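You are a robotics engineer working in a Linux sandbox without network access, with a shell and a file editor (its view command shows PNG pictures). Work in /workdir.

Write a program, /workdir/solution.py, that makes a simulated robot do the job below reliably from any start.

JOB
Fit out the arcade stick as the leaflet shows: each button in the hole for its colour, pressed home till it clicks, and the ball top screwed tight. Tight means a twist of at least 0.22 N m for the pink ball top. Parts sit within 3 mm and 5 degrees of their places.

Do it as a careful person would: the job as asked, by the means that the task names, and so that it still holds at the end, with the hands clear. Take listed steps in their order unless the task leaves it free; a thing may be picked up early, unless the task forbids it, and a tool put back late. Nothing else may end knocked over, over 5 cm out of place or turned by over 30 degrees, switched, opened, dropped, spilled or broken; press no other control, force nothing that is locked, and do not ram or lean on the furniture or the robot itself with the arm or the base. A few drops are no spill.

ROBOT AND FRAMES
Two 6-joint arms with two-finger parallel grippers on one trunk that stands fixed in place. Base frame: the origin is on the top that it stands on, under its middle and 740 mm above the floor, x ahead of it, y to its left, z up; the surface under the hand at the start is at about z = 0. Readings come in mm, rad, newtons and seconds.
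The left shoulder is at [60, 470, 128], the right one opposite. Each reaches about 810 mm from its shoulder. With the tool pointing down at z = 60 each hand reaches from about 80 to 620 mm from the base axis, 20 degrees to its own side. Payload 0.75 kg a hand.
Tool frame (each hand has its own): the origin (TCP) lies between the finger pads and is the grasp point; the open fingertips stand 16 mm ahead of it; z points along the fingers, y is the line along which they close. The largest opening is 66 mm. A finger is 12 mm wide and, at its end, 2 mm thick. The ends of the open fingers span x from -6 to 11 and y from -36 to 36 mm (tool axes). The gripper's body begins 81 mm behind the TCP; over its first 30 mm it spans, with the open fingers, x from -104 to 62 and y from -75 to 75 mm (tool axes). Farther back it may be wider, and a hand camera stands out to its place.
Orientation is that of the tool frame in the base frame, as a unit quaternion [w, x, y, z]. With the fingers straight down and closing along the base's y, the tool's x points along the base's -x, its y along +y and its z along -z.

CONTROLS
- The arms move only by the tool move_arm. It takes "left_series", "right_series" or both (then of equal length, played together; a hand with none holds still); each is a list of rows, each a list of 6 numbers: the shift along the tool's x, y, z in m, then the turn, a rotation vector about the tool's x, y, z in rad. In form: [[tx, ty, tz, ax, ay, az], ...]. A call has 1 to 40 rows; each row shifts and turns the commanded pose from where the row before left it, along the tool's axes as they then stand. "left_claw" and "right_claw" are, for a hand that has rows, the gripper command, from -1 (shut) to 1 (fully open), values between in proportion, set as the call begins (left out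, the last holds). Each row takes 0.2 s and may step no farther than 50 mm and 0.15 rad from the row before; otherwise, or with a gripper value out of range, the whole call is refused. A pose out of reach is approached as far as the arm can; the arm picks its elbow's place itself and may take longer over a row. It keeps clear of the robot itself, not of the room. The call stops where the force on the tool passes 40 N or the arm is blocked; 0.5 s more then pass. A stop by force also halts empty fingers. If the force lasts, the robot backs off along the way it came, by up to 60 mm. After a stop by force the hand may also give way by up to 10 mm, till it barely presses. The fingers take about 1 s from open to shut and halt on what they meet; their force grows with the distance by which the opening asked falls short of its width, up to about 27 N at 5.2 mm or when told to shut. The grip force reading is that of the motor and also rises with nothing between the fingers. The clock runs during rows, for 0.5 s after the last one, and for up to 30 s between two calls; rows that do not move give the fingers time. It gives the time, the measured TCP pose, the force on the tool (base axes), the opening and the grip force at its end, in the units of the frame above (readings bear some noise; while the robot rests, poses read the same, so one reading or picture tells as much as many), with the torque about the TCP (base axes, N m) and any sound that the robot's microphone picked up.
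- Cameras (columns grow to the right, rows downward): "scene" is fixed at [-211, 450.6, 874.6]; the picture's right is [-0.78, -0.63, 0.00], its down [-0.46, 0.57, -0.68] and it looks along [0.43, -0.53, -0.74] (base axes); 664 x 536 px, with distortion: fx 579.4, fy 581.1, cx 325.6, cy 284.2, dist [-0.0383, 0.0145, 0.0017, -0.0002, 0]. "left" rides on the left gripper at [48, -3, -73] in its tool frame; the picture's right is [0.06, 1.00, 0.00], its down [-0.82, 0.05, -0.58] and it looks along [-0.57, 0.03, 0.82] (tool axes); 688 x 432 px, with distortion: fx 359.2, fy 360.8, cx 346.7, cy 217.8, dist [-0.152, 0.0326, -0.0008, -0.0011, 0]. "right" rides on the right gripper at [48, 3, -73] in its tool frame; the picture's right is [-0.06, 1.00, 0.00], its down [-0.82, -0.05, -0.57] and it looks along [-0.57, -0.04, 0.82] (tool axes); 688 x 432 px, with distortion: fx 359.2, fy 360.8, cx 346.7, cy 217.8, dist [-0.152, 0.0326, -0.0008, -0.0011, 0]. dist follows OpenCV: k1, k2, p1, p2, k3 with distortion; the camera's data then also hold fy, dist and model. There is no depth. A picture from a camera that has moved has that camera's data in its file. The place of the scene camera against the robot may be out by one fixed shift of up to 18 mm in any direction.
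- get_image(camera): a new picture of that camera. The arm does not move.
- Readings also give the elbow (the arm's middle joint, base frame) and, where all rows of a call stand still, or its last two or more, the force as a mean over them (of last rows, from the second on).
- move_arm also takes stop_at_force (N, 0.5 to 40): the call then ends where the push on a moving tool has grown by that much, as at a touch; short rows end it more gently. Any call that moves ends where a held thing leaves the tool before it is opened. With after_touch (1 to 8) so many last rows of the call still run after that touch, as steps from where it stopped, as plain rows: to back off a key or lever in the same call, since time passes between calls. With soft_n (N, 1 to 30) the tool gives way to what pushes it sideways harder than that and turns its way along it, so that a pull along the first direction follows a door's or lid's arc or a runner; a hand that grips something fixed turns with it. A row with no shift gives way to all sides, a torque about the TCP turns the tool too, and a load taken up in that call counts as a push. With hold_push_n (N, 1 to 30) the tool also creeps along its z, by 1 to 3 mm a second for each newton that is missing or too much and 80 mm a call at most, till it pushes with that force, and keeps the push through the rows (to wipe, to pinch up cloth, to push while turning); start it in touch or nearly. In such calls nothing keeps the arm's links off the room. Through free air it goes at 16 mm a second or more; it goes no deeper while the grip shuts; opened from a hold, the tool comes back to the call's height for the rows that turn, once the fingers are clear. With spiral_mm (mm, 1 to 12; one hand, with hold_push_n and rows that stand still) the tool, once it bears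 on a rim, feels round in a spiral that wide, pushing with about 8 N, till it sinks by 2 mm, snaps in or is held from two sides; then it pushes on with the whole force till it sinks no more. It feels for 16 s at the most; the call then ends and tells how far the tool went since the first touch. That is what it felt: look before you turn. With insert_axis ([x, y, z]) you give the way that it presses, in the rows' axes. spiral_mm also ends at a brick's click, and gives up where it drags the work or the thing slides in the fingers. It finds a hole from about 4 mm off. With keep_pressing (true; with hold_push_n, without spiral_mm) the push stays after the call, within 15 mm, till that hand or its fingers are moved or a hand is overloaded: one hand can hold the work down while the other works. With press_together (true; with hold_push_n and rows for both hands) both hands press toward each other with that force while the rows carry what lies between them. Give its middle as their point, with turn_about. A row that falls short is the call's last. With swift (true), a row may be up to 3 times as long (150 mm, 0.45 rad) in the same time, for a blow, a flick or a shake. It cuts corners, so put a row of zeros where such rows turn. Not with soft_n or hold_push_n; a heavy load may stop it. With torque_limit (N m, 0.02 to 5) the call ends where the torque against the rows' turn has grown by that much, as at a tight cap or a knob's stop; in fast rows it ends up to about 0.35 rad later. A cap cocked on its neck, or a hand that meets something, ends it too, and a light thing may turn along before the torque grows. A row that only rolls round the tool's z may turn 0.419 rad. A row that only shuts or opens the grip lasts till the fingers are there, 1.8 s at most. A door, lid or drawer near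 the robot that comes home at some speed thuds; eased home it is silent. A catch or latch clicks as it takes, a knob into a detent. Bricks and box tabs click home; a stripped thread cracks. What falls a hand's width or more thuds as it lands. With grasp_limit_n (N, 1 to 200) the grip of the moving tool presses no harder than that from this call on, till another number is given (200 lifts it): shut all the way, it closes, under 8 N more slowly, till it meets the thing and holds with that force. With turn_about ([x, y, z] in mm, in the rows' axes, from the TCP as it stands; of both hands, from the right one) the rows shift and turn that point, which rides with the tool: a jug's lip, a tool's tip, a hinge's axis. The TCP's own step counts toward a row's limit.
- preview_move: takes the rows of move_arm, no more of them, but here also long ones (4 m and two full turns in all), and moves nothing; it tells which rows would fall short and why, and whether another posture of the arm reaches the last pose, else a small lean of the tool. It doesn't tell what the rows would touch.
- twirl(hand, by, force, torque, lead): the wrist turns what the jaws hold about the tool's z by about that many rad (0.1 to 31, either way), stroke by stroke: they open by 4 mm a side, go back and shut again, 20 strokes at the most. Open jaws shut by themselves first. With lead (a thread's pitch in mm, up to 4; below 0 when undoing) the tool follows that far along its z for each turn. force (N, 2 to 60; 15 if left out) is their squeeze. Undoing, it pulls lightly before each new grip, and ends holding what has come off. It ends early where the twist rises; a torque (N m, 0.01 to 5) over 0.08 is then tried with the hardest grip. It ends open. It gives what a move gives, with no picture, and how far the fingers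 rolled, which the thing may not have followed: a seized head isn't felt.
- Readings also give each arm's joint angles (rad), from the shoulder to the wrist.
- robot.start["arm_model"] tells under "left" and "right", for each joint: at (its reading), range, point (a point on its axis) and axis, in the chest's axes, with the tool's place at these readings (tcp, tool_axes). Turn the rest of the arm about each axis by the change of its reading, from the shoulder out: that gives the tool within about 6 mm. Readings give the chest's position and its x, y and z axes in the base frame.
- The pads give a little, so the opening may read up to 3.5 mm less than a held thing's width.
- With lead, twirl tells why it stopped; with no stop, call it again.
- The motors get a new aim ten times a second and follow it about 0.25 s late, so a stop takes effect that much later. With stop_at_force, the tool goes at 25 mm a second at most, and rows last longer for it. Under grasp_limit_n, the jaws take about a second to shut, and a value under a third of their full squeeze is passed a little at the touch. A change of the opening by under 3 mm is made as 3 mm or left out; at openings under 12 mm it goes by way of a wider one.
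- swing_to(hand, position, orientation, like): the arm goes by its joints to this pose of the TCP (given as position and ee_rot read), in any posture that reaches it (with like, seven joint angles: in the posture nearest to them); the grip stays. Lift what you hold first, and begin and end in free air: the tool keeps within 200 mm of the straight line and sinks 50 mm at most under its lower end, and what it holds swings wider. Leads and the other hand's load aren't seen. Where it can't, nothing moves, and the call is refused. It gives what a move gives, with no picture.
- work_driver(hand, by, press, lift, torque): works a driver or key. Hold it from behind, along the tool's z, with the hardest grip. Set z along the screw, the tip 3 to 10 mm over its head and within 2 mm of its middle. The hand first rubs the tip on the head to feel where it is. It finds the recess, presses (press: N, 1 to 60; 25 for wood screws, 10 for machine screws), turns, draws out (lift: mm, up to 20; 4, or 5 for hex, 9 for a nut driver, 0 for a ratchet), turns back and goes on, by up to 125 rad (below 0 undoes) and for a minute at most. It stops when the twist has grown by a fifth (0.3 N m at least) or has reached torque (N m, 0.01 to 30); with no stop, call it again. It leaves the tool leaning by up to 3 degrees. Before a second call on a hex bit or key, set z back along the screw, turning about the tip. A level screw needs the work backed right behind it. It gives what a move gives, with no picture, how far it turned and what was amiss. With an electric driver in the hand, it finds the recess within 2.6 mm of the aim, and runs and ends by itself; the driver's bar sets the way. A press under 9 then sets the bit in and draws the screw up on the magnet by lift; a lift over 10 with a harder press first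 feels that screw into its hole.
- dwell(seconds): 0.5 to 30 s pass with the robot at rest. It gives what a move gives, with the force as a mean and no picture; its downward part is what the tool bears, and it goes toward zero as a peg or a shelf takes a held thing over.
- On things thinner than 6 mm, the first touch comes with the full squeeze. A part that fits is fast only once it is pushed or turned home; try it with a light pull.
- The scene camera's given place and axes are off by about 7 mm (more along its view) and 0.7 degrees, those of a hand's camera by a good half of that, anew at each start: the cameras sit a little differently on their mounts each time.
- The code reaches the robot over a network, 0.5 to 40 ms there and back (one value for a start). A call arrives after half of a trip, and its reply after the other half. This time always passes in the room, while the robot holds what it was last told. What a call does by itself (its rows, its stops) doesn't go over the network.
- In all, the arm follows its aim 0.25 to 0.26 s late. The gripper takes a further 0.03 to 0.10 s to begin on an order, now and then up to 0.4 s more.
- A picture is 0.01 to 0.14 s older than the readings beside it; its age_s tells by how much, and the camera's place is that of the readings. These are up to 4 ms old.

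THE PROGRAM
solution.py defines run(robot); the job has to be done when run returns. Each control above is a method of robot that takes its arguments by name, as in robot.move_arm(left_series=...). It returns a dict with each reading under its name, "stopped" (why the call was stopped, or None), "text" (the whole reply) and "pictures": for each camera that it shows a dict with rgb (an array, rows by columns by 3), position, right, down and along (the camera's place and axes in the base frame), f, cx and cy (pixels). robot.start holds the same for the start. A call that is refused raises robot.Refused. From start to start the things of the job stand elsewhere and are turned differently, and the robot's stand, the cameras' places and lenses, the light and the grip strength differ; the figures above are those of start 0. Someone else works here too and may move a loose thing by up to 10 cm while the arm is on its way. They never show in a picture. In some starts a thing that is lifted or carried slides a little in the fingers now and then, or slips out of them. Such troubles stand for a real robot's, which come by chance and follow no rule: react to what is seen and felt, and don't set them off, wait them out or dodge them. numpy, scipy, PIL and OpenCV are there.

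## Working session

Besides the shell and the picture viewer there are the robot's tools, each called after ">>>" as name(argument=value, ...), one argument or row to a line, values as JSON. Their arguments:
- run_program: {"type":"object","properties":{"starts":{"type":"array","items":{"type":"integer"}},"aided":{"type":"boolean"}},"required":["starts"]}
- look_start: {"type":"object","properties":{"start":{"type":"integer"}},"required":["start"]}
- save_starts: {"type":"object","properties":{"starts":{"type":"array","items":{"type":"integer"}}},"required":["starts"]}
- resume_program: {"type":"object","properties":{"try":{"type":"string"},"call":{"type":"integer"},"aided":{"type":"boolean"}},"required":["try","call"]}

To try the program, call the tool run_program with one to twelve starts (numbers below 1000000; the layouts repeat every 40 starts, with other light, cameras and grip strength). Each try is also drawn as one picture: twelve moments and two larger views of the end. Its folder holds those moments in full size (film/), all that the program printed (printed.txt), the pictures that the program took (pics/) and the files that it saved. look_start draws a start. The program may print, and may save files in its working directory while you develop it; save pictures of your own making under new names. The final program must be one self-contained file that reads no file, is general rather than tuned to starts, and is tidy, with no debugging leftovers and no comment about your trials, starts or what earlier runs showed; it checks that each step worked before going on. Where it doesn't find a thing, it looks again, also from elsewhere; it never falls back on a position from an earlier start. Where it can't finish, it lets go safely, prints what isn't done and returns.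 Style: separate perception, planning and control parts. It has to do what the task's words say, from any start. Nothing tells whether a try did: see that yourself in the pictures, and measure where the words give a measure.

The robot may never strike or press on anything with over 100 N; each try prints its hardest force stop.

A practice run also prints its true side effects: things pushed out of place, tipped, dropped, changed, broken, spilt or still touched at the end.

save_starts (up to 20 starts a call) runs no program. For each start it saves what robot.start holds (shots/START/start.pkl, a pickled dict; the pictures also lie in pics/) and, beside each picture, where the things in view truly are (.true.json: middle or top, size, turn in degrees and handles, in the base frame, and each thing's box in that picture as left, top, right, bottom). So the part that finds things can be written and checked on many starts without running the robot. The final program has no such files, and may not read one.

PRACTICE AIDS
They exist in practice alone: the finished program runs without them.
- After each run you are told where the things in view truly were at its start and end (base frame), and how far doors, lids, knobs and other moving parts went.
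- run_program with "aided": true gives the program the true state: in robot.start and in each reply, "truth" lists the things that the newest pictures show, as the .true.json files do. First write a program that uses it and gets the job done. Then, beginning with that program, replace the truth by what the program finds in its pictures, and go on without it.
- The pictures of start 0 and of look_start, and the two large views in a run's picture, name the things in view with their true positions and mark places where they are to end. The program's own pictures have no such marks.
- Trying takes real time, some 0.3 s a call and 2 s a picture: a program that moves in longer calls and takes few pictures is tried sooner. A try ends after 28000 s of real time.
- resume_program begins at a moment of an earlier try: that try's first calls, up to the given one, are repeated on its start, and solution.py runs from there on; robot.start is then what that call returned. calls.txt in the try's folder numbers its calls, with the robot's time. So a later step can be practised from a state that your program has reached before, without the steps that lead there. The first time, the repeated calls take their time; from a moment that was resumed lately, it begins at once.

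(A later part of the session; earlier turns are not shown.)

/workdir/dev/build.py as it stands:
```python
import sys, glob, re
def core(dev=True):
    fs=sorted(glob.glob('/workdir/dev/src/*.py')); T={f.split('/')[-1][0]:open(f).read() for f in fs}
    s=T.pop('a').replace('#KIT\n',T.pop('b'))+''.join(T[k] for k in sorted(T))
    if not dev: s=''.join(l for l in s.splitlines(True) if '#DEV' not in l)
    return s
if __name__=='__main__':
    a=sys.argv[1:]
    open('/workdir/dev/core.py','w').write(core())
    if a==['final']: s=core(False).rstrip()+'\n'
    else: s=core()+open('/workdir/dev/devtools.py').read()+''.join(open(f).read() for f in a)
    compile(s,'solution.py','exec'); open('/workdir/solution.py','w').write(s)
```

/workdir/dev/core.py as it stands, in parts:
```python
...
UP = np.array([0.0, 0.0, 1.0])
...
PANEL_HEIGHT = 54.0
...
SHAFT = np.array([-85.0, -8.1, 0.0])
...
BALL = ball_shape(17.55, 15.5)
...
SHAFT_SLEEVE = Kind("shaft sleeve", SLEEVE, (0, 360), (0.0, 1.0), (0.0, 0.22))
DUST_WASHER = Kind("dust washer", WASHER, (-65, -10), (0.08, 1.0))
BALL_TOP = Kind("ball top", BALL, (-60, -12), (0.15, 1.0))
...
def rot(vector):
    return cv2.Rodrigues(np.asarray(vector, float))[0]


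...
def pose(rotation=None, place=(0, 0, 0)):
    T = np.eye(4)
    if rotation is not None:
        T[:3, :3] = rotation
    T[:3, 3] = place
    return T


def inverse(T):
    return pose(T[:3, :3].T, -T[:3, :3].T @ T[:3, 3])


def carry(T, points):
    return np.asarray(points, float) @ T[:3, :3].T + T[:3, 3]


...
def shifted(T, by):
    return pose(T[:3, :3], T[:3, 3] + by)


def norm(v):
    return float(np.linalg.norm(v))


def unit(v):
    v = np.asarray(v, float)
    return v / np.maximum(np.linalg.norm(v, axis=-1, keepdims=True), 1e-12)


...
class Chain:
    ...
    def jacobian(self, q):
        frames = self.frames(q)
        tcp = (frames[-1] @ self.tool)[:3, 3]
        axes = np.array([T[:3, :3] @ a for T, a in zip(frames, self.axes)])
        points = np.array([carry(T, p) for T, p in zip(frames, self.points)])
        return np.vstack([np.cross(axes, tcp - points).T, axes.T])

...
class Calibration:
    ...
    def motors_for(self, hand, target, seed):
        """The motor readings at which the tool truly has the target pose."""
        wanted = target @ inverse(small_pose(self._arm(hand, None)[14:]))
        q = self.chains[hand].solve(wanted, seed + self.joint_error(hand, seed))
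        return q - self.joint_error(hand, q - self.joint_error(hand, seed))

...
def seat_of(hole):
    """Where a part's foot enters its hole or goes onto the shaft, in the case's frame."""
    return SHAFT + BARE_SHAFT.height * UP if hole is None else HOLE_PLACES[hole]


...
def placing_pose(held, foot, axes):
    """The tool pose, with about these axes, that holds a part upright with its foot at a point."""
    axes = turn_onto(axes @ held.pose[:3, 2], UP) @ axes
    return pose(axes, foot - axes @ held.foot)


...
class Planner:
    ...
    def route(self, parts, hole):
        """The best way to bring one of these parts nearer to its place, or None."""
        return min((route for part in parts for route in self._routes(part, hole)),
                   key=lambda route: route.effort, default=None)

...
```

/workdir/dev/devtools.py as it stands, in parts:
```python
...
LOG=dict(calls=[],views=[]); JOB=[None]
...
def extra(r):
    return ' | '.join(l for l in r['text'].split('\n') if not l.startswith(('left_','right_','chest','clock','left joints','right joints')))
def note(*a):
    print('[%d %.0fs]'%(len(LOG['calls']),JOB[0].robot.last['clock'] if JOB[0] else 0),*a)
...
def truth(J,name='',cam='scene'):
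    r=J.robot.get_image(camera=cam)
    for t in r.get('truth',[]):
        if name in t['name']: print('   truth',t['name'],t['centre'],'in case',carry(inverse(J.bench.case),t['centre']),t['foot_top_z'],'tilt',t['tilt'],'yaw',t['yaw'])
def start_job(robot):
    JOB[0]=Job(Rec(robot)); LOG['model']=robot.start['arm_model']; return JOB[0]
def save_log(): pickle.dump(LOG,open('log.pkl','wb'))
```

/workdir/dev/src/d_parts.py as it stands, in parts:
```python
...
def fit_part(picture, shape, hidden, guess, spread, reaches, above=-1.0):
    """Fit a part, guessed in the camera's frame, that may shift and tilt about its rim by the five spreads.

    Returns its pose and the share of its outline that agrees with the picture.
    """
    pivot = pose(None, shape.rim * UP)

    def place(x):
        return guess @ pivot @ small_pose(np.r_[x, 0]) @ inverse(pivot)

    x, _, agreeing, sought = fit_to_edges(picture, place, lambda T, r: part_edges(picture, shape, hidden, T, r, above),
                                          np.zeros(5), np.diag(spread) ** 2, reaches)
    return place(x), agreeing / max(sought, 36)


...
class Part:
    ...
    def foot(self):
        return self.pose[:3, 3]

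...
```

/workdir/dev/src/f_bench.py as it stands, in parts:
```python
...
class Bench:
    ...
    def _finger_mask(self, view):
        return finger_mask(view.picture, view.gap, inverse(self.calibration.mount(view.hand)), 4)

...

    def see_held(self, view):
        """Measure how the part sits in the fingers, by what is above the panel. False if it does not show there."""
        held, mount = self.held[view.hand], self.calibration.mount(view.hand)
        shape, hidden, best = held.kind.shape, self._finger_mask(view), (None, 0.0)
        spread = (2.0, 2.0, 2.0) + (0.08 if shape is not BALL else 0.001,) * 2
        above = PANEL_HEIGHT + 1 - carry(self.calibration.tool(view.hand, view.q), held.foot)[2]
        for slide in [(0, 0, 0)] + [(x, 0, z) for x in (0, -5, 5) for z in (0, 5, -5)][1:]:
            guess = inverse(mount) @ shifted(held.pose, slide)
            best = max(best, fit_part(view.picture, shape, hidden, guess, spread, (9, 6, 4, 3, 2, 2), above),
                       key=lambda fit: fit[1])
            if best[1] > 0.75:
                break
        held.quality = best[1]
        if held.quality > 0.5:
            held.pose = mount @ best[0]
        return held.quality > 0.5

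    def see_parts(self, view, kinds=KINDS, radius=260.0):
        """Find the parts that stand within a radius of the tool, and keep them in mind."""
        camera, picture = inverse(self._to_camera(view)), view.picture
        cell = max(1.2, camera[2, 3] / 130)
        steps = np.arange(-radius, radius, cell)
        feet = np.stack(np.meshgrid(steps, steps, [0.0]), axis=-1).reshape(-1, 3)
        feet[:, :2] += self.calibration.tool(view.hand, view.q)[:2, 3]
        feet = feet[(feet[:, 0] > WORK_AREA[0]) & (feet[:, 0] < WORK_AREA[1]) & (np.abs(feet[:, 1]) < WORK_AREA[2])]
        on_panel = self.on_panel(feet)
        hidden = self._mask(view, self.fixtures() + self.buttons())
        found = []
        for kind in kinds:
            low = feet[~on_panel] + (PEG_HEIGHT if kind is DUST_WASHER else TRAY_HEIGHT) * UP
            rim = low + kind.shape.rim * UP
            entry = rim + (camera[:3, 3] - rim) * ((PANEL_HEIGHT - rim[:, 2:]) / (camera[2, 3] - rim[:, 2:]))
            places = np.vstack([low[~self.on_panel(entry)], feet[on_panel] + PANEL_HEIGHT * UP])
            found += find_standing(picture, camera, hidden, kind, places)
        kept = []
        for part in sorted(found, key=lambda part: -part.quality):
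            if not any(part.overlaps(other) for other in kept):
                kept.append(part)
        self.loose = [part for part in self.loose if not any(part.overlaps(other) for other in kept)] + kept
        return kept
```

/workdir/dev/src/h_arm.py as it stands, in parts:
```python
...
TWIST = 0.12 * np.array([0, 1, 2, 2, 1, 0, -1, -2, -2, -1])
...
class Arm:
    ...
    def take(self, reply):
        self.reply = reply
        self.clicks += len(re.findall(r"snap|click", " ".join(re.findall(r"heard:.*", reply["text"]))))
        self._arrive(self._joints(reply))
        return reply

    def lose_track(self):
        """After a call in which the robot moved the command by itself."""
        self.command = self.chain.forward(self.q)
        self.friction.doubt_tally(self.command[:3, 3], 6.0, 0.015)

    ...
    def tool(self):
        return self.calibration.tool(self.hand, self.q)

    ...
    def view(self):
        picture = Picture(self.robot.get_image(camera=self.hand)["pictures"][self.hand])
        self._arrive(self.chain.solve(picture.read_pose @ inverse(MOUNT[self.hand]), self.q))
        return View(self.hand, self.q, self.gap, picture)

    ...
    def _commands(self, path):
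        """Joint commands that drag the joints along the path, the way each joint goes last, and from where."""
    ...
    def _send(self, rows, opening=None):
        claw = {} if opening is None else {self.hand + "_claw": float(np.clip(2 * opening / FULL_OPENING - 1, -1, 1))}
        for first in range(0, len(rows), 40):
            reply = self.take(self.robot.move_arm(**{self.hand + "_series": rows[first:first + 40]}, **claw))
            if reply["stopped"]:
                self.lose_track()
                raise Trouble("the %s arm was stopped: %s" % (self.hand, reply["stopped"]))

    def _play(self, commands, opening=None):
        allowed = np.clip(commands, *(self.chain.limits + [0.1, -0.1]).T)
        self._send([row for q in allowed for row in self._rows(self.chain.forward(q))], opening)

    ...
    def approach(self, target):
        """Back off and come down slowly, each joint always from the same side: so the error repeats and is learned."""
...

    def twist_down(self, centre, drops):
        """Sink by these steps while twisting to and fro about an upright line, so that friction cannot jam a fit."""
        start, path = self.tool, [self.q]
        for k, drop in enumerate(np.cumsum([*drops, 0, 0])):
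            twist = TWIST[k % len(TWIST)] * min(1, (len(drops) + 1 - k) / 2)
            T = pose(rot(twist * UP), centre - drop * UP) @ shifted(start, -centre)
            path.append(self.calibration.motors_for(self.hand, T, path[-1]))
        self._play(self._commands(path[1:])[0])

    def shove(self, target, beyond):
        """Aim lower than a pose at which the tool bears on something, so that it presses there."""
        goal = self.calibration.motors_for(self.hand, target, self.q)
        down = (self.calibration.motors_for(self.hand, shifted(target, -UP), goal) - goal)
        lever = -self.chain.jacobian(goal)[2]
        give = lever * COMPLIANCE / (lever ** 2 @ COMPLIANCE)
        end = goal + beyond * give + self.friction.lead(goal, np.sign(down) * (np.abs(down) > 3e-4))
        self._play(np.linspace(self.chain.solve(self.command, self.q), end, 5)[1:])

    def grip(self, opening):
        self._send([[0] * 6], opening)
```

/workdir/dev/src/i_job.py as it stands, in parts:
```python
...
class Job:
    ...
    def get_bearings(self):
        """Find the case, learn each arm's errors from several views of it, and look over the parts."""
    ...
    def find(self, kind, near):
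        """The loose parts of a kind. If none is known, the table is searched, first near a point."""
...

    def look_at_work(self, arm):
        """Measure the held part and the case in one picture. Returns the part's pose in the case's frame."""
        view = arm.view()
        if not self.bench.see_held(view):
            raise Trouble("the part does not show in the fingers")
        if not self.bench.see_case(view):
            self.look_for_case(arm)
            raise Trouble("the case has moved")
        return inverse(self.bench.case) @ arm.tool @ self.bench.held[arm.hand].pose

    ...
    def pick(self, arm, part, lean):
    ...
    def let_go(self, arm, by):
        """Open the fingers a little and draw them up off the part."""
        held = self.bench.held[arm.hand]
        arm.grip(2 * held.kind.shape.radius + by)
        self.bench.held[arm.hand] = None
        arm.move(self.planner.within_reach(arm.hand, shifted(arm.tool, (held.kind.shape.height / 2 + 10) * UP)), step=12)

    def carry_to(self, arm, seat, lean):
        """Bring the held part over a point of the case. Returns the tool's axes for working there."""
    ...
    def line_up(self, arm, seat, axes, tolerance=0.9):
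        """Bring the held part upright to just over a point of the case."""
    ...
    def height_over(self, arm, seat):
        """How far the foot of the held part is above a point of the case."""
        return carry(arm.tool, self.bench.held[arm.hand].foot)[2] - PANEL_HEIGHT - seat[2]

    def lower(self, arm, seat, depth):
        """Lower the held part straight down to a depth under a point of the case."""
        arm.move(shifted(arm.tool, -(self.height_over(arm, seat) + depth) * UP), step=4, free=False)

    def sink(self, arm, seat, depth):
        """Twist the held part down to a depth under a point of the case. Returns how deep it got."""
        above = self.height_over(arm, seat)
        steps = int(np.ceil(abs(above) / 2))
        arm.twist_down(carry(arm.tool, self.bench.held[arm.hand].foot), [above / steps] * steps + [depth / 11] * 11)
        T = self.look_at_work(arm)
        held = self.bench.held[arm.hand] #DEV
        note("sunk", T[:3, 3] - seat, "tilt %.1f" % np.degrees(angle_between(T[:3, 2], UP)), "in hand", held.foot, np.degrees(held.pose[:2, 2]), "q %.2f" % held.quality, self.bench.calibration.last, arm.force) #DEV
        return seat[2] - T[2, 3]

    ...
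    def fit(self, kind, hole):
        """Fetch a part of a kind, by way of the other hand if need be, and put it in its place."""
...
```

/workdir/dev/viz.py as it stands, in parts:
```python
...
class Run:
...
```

View /workdir/runs/018_start0/film.png

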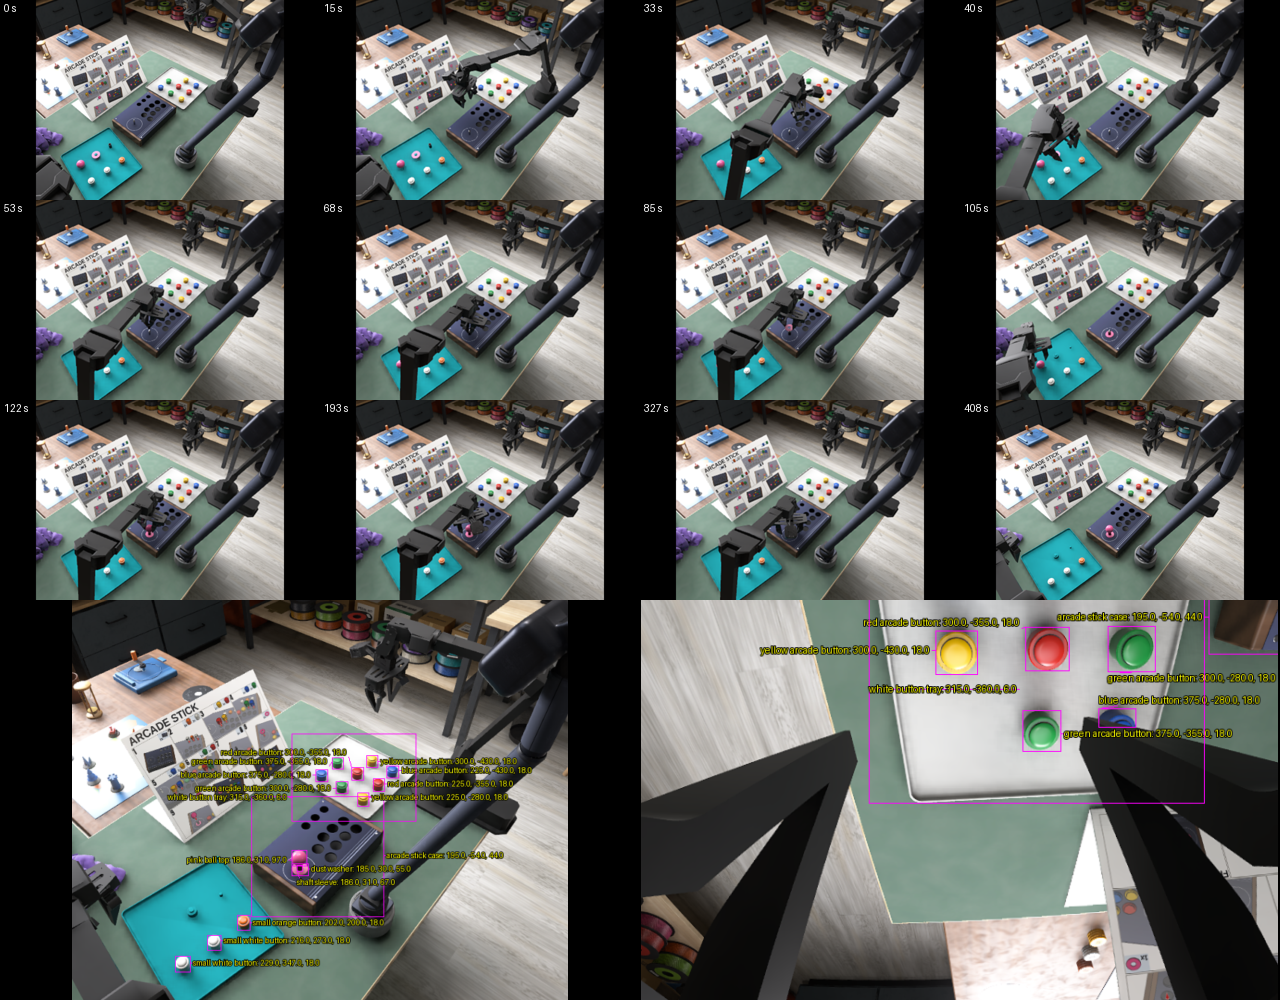

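```bash
cd /workdir; python3 - <<'E'
import sys; sys.path.insert(0,'dev')
from viz import *
R=Run('018_start0'); print(R.chains['left'].limits, R.chains['right'].limits)
E
python3 - <<'E'
p='/workdir/dev/src/h_arm.py'; s=open(p).read()
a=s.index('    def twist_down('); b=s.index('    def shove(')
s=s[:a]+'''    def twist_down(self, centre, drops, search=0.0):
        """Sink by these steps while twisting to and fro about an upright line, so that friction cannot jam a fit.

        Each step may come with a radius in which the waist and the wrist feel about.
        """
        start, path = self.tool, [self.q]
        for k, drop in enumerate(np.cumsum([*drops, 0, 0])):
            twist = TWIST[k % len(TWIST)] * min(1, (len(drops) + 1 - k) / 2)
            T = pose(rot(twist * UP), centre - drop * UP) @ shifted(start, -centre)
            path.append(self.calibration.motors_for(self.hand, T, path[-1]))
        path, levers = np.array(path[1:]), np.linalg.norm(self.chain.jacobian(self.q)[:3], axis=0)
        for joint, pace in ((0, 0.9), (4, 1.25)):
            path[:-2, joint] += search * np.sin(pace * np.arange(len(drops))) / levers[joint]
        self._play(self._commands(path)[0])

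    def roll(self, angle, pace=0.41, **limits):
        """Turn the wrist alone. True if it got all the way, False if a limit stopped it."""
        count = int(np.ceil(abs(angle) / pace))
        step = round(angle / count, 4)
        self.command = self.command @ pose(rot(count * step * UP))
        reply = self.take(self.robot.move_arm(**{self.hand + "_series": [[0, 0, 0, 0, 0, step]] * count}, **limits))
        if reply["stopped"]:
            self.lose_track()
        return not reply["stopped"]

'''+s[b:]
open(p,'w').write(s)
p='/workdir/dev/src/f_bench.py'; s=open(p).read()
a=s.index('    def see_held('); b=s.index('    def see_parts(')
s=s[:a]+'''    def see_held(self, view, slide=2.0):
        """Measure how the part sits in the fingers, by what is above the panel. False if it does not show there."""
        held, mount = self.held[view.hand], self.calibration.mount(view.hand)
        shape, hidden, best = held.kind.shape, self._finger_mask(view), (None, 0.0)
        spread = (slide,) * 3 + (0.08 if shape is not BALL else 0.001,) * 2
        above = PANEL_HEIGHT + 1 - carry(self.calibration.tool(view.hand, view.q), held.foot)[2]
        for shift in [(x, 0, z) for x in (0, -2.5, 2.5) for z in (0, 2.5, -2.5)]:
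            guess = inverse(mount) @ shifted(held.pose, slide * np.array(shift))
            best = max(best, fit_part(view.picture, shape, hidden, guess, spread, (9, 6, 4, 3, 2, 2), above),
                       key=lambda fit: fit[1])
            if best[1] > 0.75:
                break
        held.quality = best[1]
        if held.quality > 0.5:
            held.pose = mount @ best[0]
        return held.quality > 0.5

'''+s[b:]
open(p,'w').write(s)
p='/workdir/dev/src/d_parts.py'; s=open(p).read()
s=s.replace("may shift and tilt about its rim","may shift and tilt about its grip").replace("pivot = pose(None, shape.rim * UP)","pivot = pose(None, shape.grip[0] * UP)")
open(p,'w').write(s)
p='/workdir/dev/src/i_job.py'; s=open(p).read()
s=s.replace("def look_at_work(self, arm):","def look_at_work(self, arm, slide=2.0):").replace("self.bench.see_held(view):","self.bench.see_held(view, slide):")
s=s.replace('''        steps = int(np.ceil(abs(above) / 2))
''','''        steps = int(abs(above) / 2) + 1
''').replace('''[depth / 11] * 11)
        T = self.look_at_work(arm)''','''[depth / 11] * 11)
        T = self.look_at_work(arm, 0.2)''')
open(p,'w').write(s)
E
cat > dev/e9.py <<'E'
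def run(robot):
    J=start_job(robot); B=J.bench
    try:
        J.get_bearings(); J.fit(SHAFT_SLEEVE,None)
        r=J.planner.route(J.find(DUST_WASHER,np.array([200,250,0])),None); a=J.arms[r.hand]; J.pick(a,r.part,r.lean); h=B.held[a.hand]
        top=seat_of(None); seat=SHAFT+25*UP; axes=J.carry_to(a,top,r.lean); J.line_up(a,top,axes,1.5)
        def state(slide):
            T=J.look_at_work(a,slide); Rt=(inverse(B.case)@a.tool)[:3,:3]; ex=unit(Rt[:,0]*[1,1,0]); M=np.array([ex,np.cross(ex,UP),UP])
            return M@(T[:3,3]-seat),np.degrees(M@T[:3,2])[:2],M
        for i in range(24):
            mode=('twist','search1','search2')[i%3]
            a.approach(placing_pose(h,carry(B.case,seat+3*UP),axes)); e0,t0,M=state(0.5); f0=h.foot.copy()
            enc=lambda: M@(carry(inverse(B.case)@a.tool,f0)-seat)
            drops=[(e0[2]+1)/3]*3+[0.2]*17; rad={'twist':0,'search1':0.8,'search2':1.5}[mode]*np.clip((np.arange(20)-3)/8,0,1)
            a.twist_down(carry(a.tool,h.foot),drops,rad); n1=enc(); F=a.force; e1,t1,_=state(0.2)
            print('T',i,len(LOG['calls']),mode,'hover',e0,'| enc',n1,'Fz',F[2],'| seen',e1,t1.round(1),'inhand',h.foot,np.degrees(h.pose[:2,2]).round(1),'q%.2f'%h.quality)
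            J.lower(a,seat,-4)
        for i in range(6):
            a.approach(placing_pose(h,carry(B.case,seat+3*UP),axes)); a.twist_down(carry(a.tool,h.foot),[1.3]*3+[0.25]*17,np.clip((np.arange(20)-3)/8,0,1))
            if J.height_over(a,seat)<-2.5: break
            J.lower(a,seat,-4)
        J.lower(a,SHAFT,-5); J.let_go(a,10); B.stack.append(DUST_WASHER)
        r=J.planner.route(J.find(BALL_TOP,np.array([200,250,0])),None); a=J.arms[r.hand]; J.pick(a,r.part,r.lean); h=B.held[a.hand]
        axes=J.carry_to(a,top,0); J.line_up(a,top,axes); J.sink(a,top,4.5)
        def tell(tag):
            tz=np.array(a.reply[a.hand+'_ft_torque'])[2]
            note(tag,'roll %.3f'%(a.q[5]*a.chain.sense),'Tz %.2f'%tz,'F',a.force,'gap',a.gap,'gf',a.reply[a.hand+'_grasp_force'],'at',carry(inverse(B.case)@a.tool,h.foot)-SHAFT,extra(a.reply)[:90])
        s0=a.q[5]; a.roll(0.1); way=np.sign(a.q[5]-s0); print('way',way,'sense',a.chain.sense)
        for k in range(14):
            ok=a.roll(2.4-way*a.q[5],torque_limit=0.15,grasp_limit_n=10); tell('stroke')
            if k%3==0 or not ok: truth(J,'ball',a.hand)
            if not ok: break
            a.grip(43); a.roll(-2.4-way*a.q[5]); a._send([[0,0,0.0007,0,0,0]],0); a.grip(0); tell('  regrip')
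        a.grip(43); a.roll(-1-way*a.q[5],grasp_limit_n=200); tell('open'); a.grip(0); tell('shut')
        for k in range(25):
            a.roll(0.02 if k<15 else 0.06); tell('step')
        truth(J,'ball',a.hand)
        a.grip(50); B.held[a.hand]=None; a._send([[0,0,-0.02,0,0,0]]*3); a.lose_track()
    except Exception: traceback.print_exc(file=sys.stdout)
    finally: save_log()
E
python3 dev/build.py dev/e9.py
```

```text
[[-3.05  3.05]
 [-1.82  1.22]
 [ 0.03  3.11]
 [-3.05  3.05]
 [-1.83  2.2 ]
 [-3.05  3.05]] [[-3.05  3.05]
 [-1.82  1.22]
 [ 0.03  3.11]
 [-3.05  3.05]
 [-1.83  2.2 ]
 [-3.05  3.05]]
```

>>> run_program(
  starts=[2,1],
  aided=true,
)

```text
start 2: the program ran to its end; ended at 441 s after 259 calls; force stops 0; side effects: none; picture: runs/019_start2/film.png
truly, at the start (base frame, mm): arcade stick case middle [274.0, -66.0, 44.0], turned -95.0 degrees; shaft sleeve middle [341.0, 184.0, 17.0], turned -85.0 degrees; dust washer middle [334.0, 259.0, 17.0], turned -85.0 degrees; red arcade button middle [294.0, -381.0, 18.0], turned -89.0 degrees; yellow arcade button middle [218.0, -308.0, 18.0], turned -89.0 degrees; green arcade button middle [369.0, -380.0, 18.0], turned -89.0 degrees; blue arcade button middle [220.0, -458.0, 18.0], turned -89.0 degrees; yellow arcade button middle [295.0, -456.0, 18.0], turned -89.0 degrees; blue arcade button middle [368.0, -305.0, 18.0], turned -89.0 degrees; red arcade button middle [219.0, -383.0, 18.0], turned -89.0 degrees; green arcade button middle [293.0, -306.0, 18.0], turned -89.0 degrees; small white button middle [235.0, 250.0, 18.0], turned -85.0 degrees; small orange button middle [241.0, 175.0, 18.0], turned -85.0 degrees; small white button middle [228.0, 325.0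, 18.0], turned -85.0 degrees; pink ball top middle [328.0, 334.0, 20.0], turned -85.0 degrees; white button tray middle [309.0, -386.0, 6.0], turned -89.0 degrees
truly, at the end (base frame, mm): arcade stick case middle [274.0, -66.0, 44.0], turned -95.0 degrees; shaft sleeve middle [272.0, 20.0, 66.0], turned -123.0 degrees; dust washer middle [272.0, 19.0, 55.0], turned -109.0 degrees; red arcade button middle [294.0, -381.0, 18.0], turned -89.0 degrees; yellow arcade button middle [218.0, -308.0, 18.0], turned -89.0 degrees; green arcade button middle [369.0, -380.0, 18.0], turned -89.0 degrees; blue arcade button middle [220.0, -458.0, 18.0], turned -89.0 degrees; yellow arcade button middle [295.0, -456.0, 18.0], turned -89.0 degrees; blue arcade button middle [368.0, -305.0, 18.0], turned -89.0 degrees; red arcade button middle [219.0, -383.0, 18.0], turned -89.0 degrees; green arcade button middle [293.0, -306.0, 18.0], turned -89.0 degrees; small white button middle [231.0, 253.0, 18.0], turned -85.0 degrees; small orange button middle [237.0, 179.0, 18.0], turned -85.0 degrees; pink ball top middle [273.0, 20.0, 95.0], turned -164.0 degrees; white button tray middle [309.0, -386.0, 6.0], turned -89.0 degrees; teal lever tray middle [291.0, 258.0, 11.0], turned -85.0 degrees
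21s] step roll -1.002 Tz 0.18 F [-1.7  3.   0.1] gap 30.9 gf 28.9 at [-1.13  0.32 15.45] 
[233 422s] step roll -0.986 Tz 0.27 F [-1.1  2.2  0.1] gap 30.9 gf 29.4 at [-1.11  0.32 15.35] 
[234 422s] step roll -0.967 Tz 0.29 F [-1.3  3.2  0.3] gap 30.9 gf 29.3 at [-1.09  0.33 15.35] 
[235 423s] step roll -0.948 Tz 0.35 F [-0.2  2.4 -0.4] gap 30.9 gf 28.9 at [-1.06  0.28 15.37] 
[236 424s] step roll -0.926 Tz 0.33 F [-0.1  2.1  0.1] gap 30.9 gf 28.8 at [-1.09  0.28 15.37] 
[237 425s] step roll -0.907 Tz 0.36 F [-0.6  1.   0.1] gap 30.9 gf 28.8 at [-1.06  0.23 15.39] 
[238 425s] step roll -0.887 Tz 0.38 F [-1.3  2.5 -0.8] gap 30.8 gf 28.9 at [-1.04  0.23 15.39] 
[239 426s] step roll -0.868 Tz 0.36 F [-1.1  2.7  0.3] gap 30.8 gf 29.2 at [-1.03  0.24 15.39] 
[240 427s] step roll -0.854 Tz 0.39 F [ 0.  -1.5  0.7] gap 30.8 gf 29.4 at [-0.97  0.2  15.37] 
[241 428s] step roll -0.831 Tz 0.42 F [-1.4  1.1 -0.5] gap 30.8 gf 29.0 at [-1.05  0.2  15.27] 
[242 428s] step roll -0.812 Tz 0.39 F [-1.4  2.1  0.1] gap 30.8 gf 28.9 at [-1.02  0.15 15.29] 
[243 429s] step roll -0.796 Tz 0.46 F [ 0.5 -3.5  2.8] gap 30.8 gf 28.7 at [-1.05  0.05 15.29] 
[244 430s] step roll -0.770 Tz 0.42 F [ 0.8 -3.6  3.7] gap 30.8 gf 28.9 at [-1.02 -0.04 15.19] 
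[245 430s] step roll -0.753 Tz 0.36 F [ 0.8 -2.3  1.8] gap 30.8 gf 28.8 at [-1.05 -0.08 15.17] 
[246 431s] step roll -0.727 Tz 0.36 F [0.1 3.  0.1] gap 30.7 gf 29.1 at [-1.02 -0.13 14.99] 
[247 432s] step roll -0.667 Tz 0.31 F [-1.1  1.7  0.7] gap 30.6 gf 29.2 at [-1.18 -0.48 15.01] 
[248 433s] step roll -0.608 Tz 0.29 F [-0.2 -1.7 -0.7] gap 30.4 gf 28.9 at [-1.02 -0.1  14.88] 
[249 434s] step roll -0.545 Tz 0.36 F [-0.9  1.5  0.4] gap 30.2 gf 28.9 at [-0.95 -0.19 14.72] 
[250 434s] step roll -0.492 Tz 0.39 F [-1.5  2.1  0.1] gap 30.2 gf 29.3 at [-1.06 -0.08 14.61] 
[251 435s] step roll -0.436 Tz 0.44 F [-1.8  2.7 -2.1] gap 30.2 gf 29.1 at [-1.3  -0.27 14.6 ] 
[252 436s] step roll -0.382 Tz 0.55 F [-1.6 -0.5  0.7] gap 30.3 gf 29.2 at [-1.4  -0.26 14.5 ] 
[253 436s] step roll -0.327 Tz 0.54 F [-3.2  3.  -1. ] gap 30.3 gf 28.6 at [-1.59 -0.51 14.51] 
[254 437s] step roll -0.260 Tz 0.46 F [-1.3  2.3  0.1] gap 30.3 gf 29.3 at [-2.16 -0.85 14.35] 
[255 438s] step roll -0.189 Tz 0.39 F [-3.8  5.2  0. ] gap 30.3 gf 29.0 at [-2.54 -1.16 14.39] 
[256 439s] step roll -0.123 Tz 0.32 F [-2.3  3.5 -3.1] gap 30.2 gf 29.1 at [-3.09 -1.46 14.32] 
   truth pink ball top [273.0, 20.0, 95.0] in case [-105.84   23.09   41.  ] [79.0, 112.0] tilt 0 yaw -164.0

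start 1: the program ran to its end; ended at 450 s after 262 calls; force stops 0; side effects: none; picture: runs/019_start1/film.png
truly, at the start (base frame, mm): arcade stick case middle [257.0, -117.0, 44.0], turned -92.0 degrees; shaft sleeve middle [326.0, 108.0, 17.0], turned -95.0 degrees; dust washer middle [333.0, 183.0, 17.0], turned -95.0 degrees; red arcade button middle [296.0, -389.0, 18.0], turned 142.0 degrees; yellow arcade button middle [225.0, -330.0, 18.0], turned -90.0 degrees; green arcade button middle [375.0, -405.0, 18.0], turned -90.0 degrees; blue arcade button middle [225.0, -480.0, 18.0], turned -90.0 degrees; yellow arcade button middle [300.0, -480.0, 18.0], turned -90.0 degrees; blue arcade button middle [375.0, -330.0, 18.0], turned -90.0 degrees; red arcade button middle [225.0, -405.0, 18.0], turned -90.0 degrees; green arcade button middle [300.0, -330.0, 18.0], turned -90.0 degrees; small white button middle [234.0, 192.0, 18.0], turned -95.0 degrees; small orange button middle [227.0, 118.0, 18.0], turned -95.0 degrees; small white button middle [241.0, 267.0, 18.0], turned -95.0 degrees; pink ball top middle [340.0, 257.0, 20.0], turned -95.0 degrees; white button tray middle [315.0, -410.0, 6.0], turned -90.0 degrees
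truly, at the end (base frame, mm): arcade stick case middle [257.0, -116.0, 44.0], turned -92.0 degrees; shaft sleeve middle [253.0, -31.0, 66.0], turned -122.0 degrees; dust washer middle [253.0, -30.0, 55.0], turned -124.0 degrees; red arcade button middle [296.0, -389.0, 18.0], turned 142.0 degrees; yellow arcade button middle [225.0, -330.0, 18.0], turned -90.0 degrees; green arcade button middle [375.0, -405.0, 18.0], turned -90.0 degrees; blue arcade button middle [225.0, -480.0, 18.0], turned -90.0 degrees; yellow arcade button middle [300.0, -480.0, 18.0], turned -90.0 degrees; blue arcade button middle [375.0, -330.0, 18.0], turned -90.0 degrees; red arcade button middle [225.0, -405.0, 18.0], turned -90.0 degrees; green arcade button middle [300.0, -330.0, 18.0], turned -90.0 degrees; small white button middle [232.0, 195.0, 18.0], turned -95.0 degrees; small orange button middle [225.0, 120.0, 18.0], turned -95.0 degrees; small white button middle [239.0, 270.0, 18.0], turned -95.0 degrees; pink ball top middle [253.0, -31.0, 95.0], turned 101.0 degrees; white button tray middle [315.0, -410.0, 6.0], turned -90.0 degrees
 0.0 gf 17.0 at [  5.57 -18.18  39.21] 
[236 430s] step roll -0.956 Tz 0.00 F [ 1.7 -5.   2.2] gap 0.0 gf 16.8 at [  5.26 -18.41  38.51] 
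[237 431s] step roll -0.937 Tz 0.03 F [-0.9  2.3 -0.6] gap 0.0 gf 17.4 at [  5.34 -18.56  38.5 ] 
[238 432s] step roll -0.914 Tz 0.03 F [-2.7  4.2 -1.5] gap 0.0 gf 17.4 at [  5.22 -18.18  38.51] 
[239 432s] step roll -0.891 Tz 0.04 F [ 0.1  2.4 -0.7] gap 0.0 gf 17.3 at [  5.2  -18.34  38.6 ] 
[240 433s] step roll -0.875 Tz 0.02 F [ 0.7 -4.9  1.5] gap 0.0 gf 17.1 at [  5.35 -18.41  38.6 ] 
[241 434s] step roll -0.853 Tz 0.03 F [-1.2  2.2 -1.4] gap 0.0 gf 17.4 at [  5.09 -18.26  38.62] 
[242 435s] step roll -0.837 Tz 0.05 F [-0.5  3.  -1.1] gap 0.0 gf 17.1 at [  5.08 -18.27  38.61] 
[243 435s] step roll -0.811 Tz -0.03 F [-0.5  1.7 -1.2] gap 0.0 gf 17.3 at [  5.16 -18.53  38.7 ] 
[244 436s] step roll -0.793 Tz 0.01 F [-0.5 -0.5 -0.4] gap 0.0 gf 17.3 at [  5.09 -18.31  38.7 ] 
[245 437s] step roll -0.779 Tz 0.04 F [-2.5  3.8 -1.1] gap 0.0 gf 17.1 at [  4.94 -18.16  38.72] 
[246 438s] step roll -0.752 Tz 0.05 F [-2.9  6.8 -2.7] gap 0.0 gf 17.5 at [  5.07 -18.37  38.9 ] 
[247 438s] step roll -0.734 Tz 0.01 F [-1.7  1.9 -0.4] gap 0.0 gf 17.3 at [  5.35 -18.27  39.2 ] 
[248 439s] step roll -0.712 Tz 0.05 F [-2.3  3.7 -1.6] gap 0.0 gf 17.1 at [  5.13 -17.74  39.2 ] 
[249 440s] step roll -0.697 Tz 0.07 F [-1.6  2.1 -0.1] gap 0.0 gf 16.8 at [  5.08 -17.83  39.22] 
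[250 441s] step roll -0.634 Tz 0.00 F [-2.8  6.6 -2.3] gap 0.0 gf 17.1 at [  4.55 -17.93  39.22] 
[251 441s] step roll -0.575 Tz 0.00 F [ 0.9 -0.9  1.2] gap 0.0 gf 17.0 at [  5.27 -18.    38.31] 
[252 442s] step roll -0.516 Tz 0.04 F [ 1.3 -3.4  1.3] gap 0.0 gf 16.7 at [  4.94 -17.98  39.11] 
[253 443s] step roll -0.455 Tz 0.04 F [-0.7  3.2 -1.5] gap 0.0 gf 17.1 at [  5.24 -17.46  39.02] 
[254 444s] step roll -0.388 Tz 0.03 F [-3.   4.5 -1.9] gap 0.0 gf 17.4 at [  5.28 -18.16  39.08] 
[255 444s] step roll -0.336 Tz 0.01 F [-3.   8.9 -2. ] gap 0.0 gf 17.1 at [  4.32 -18.04  39.22] 
[256 445s] step roll -0.275 Tz -0.01 F [ 1.9 -6.5  2.2] gap 0.0 gf 17.9 at [  5.42 -17.64  38.8 ] 
[257 446s] step roll -0.214 Tz 0.04 F [-3.5  9.  -2.9] gap 0.0 gf 16.8 at [  4.28 -17.78  39.22] 
[258 447s] step roll -0.154 Tz 0.04 F [ 0.5 -1.1  0.2] gap 0.0 gf 16.7 at [  5.05 -17.37  39.31] 
[259 447s] step roll -0.097 Tz 0.06 F [-2.1  7.5 -2.4] gap 0.0 gf 17.4 at [  4.51 -17.44  39.43] 
   truth pink ball top [253.0, -31.0, 95.0] in case [-82.4   -5.16  41.  ] [79.0, 112.0] tilt 0 yaw 101.0
```

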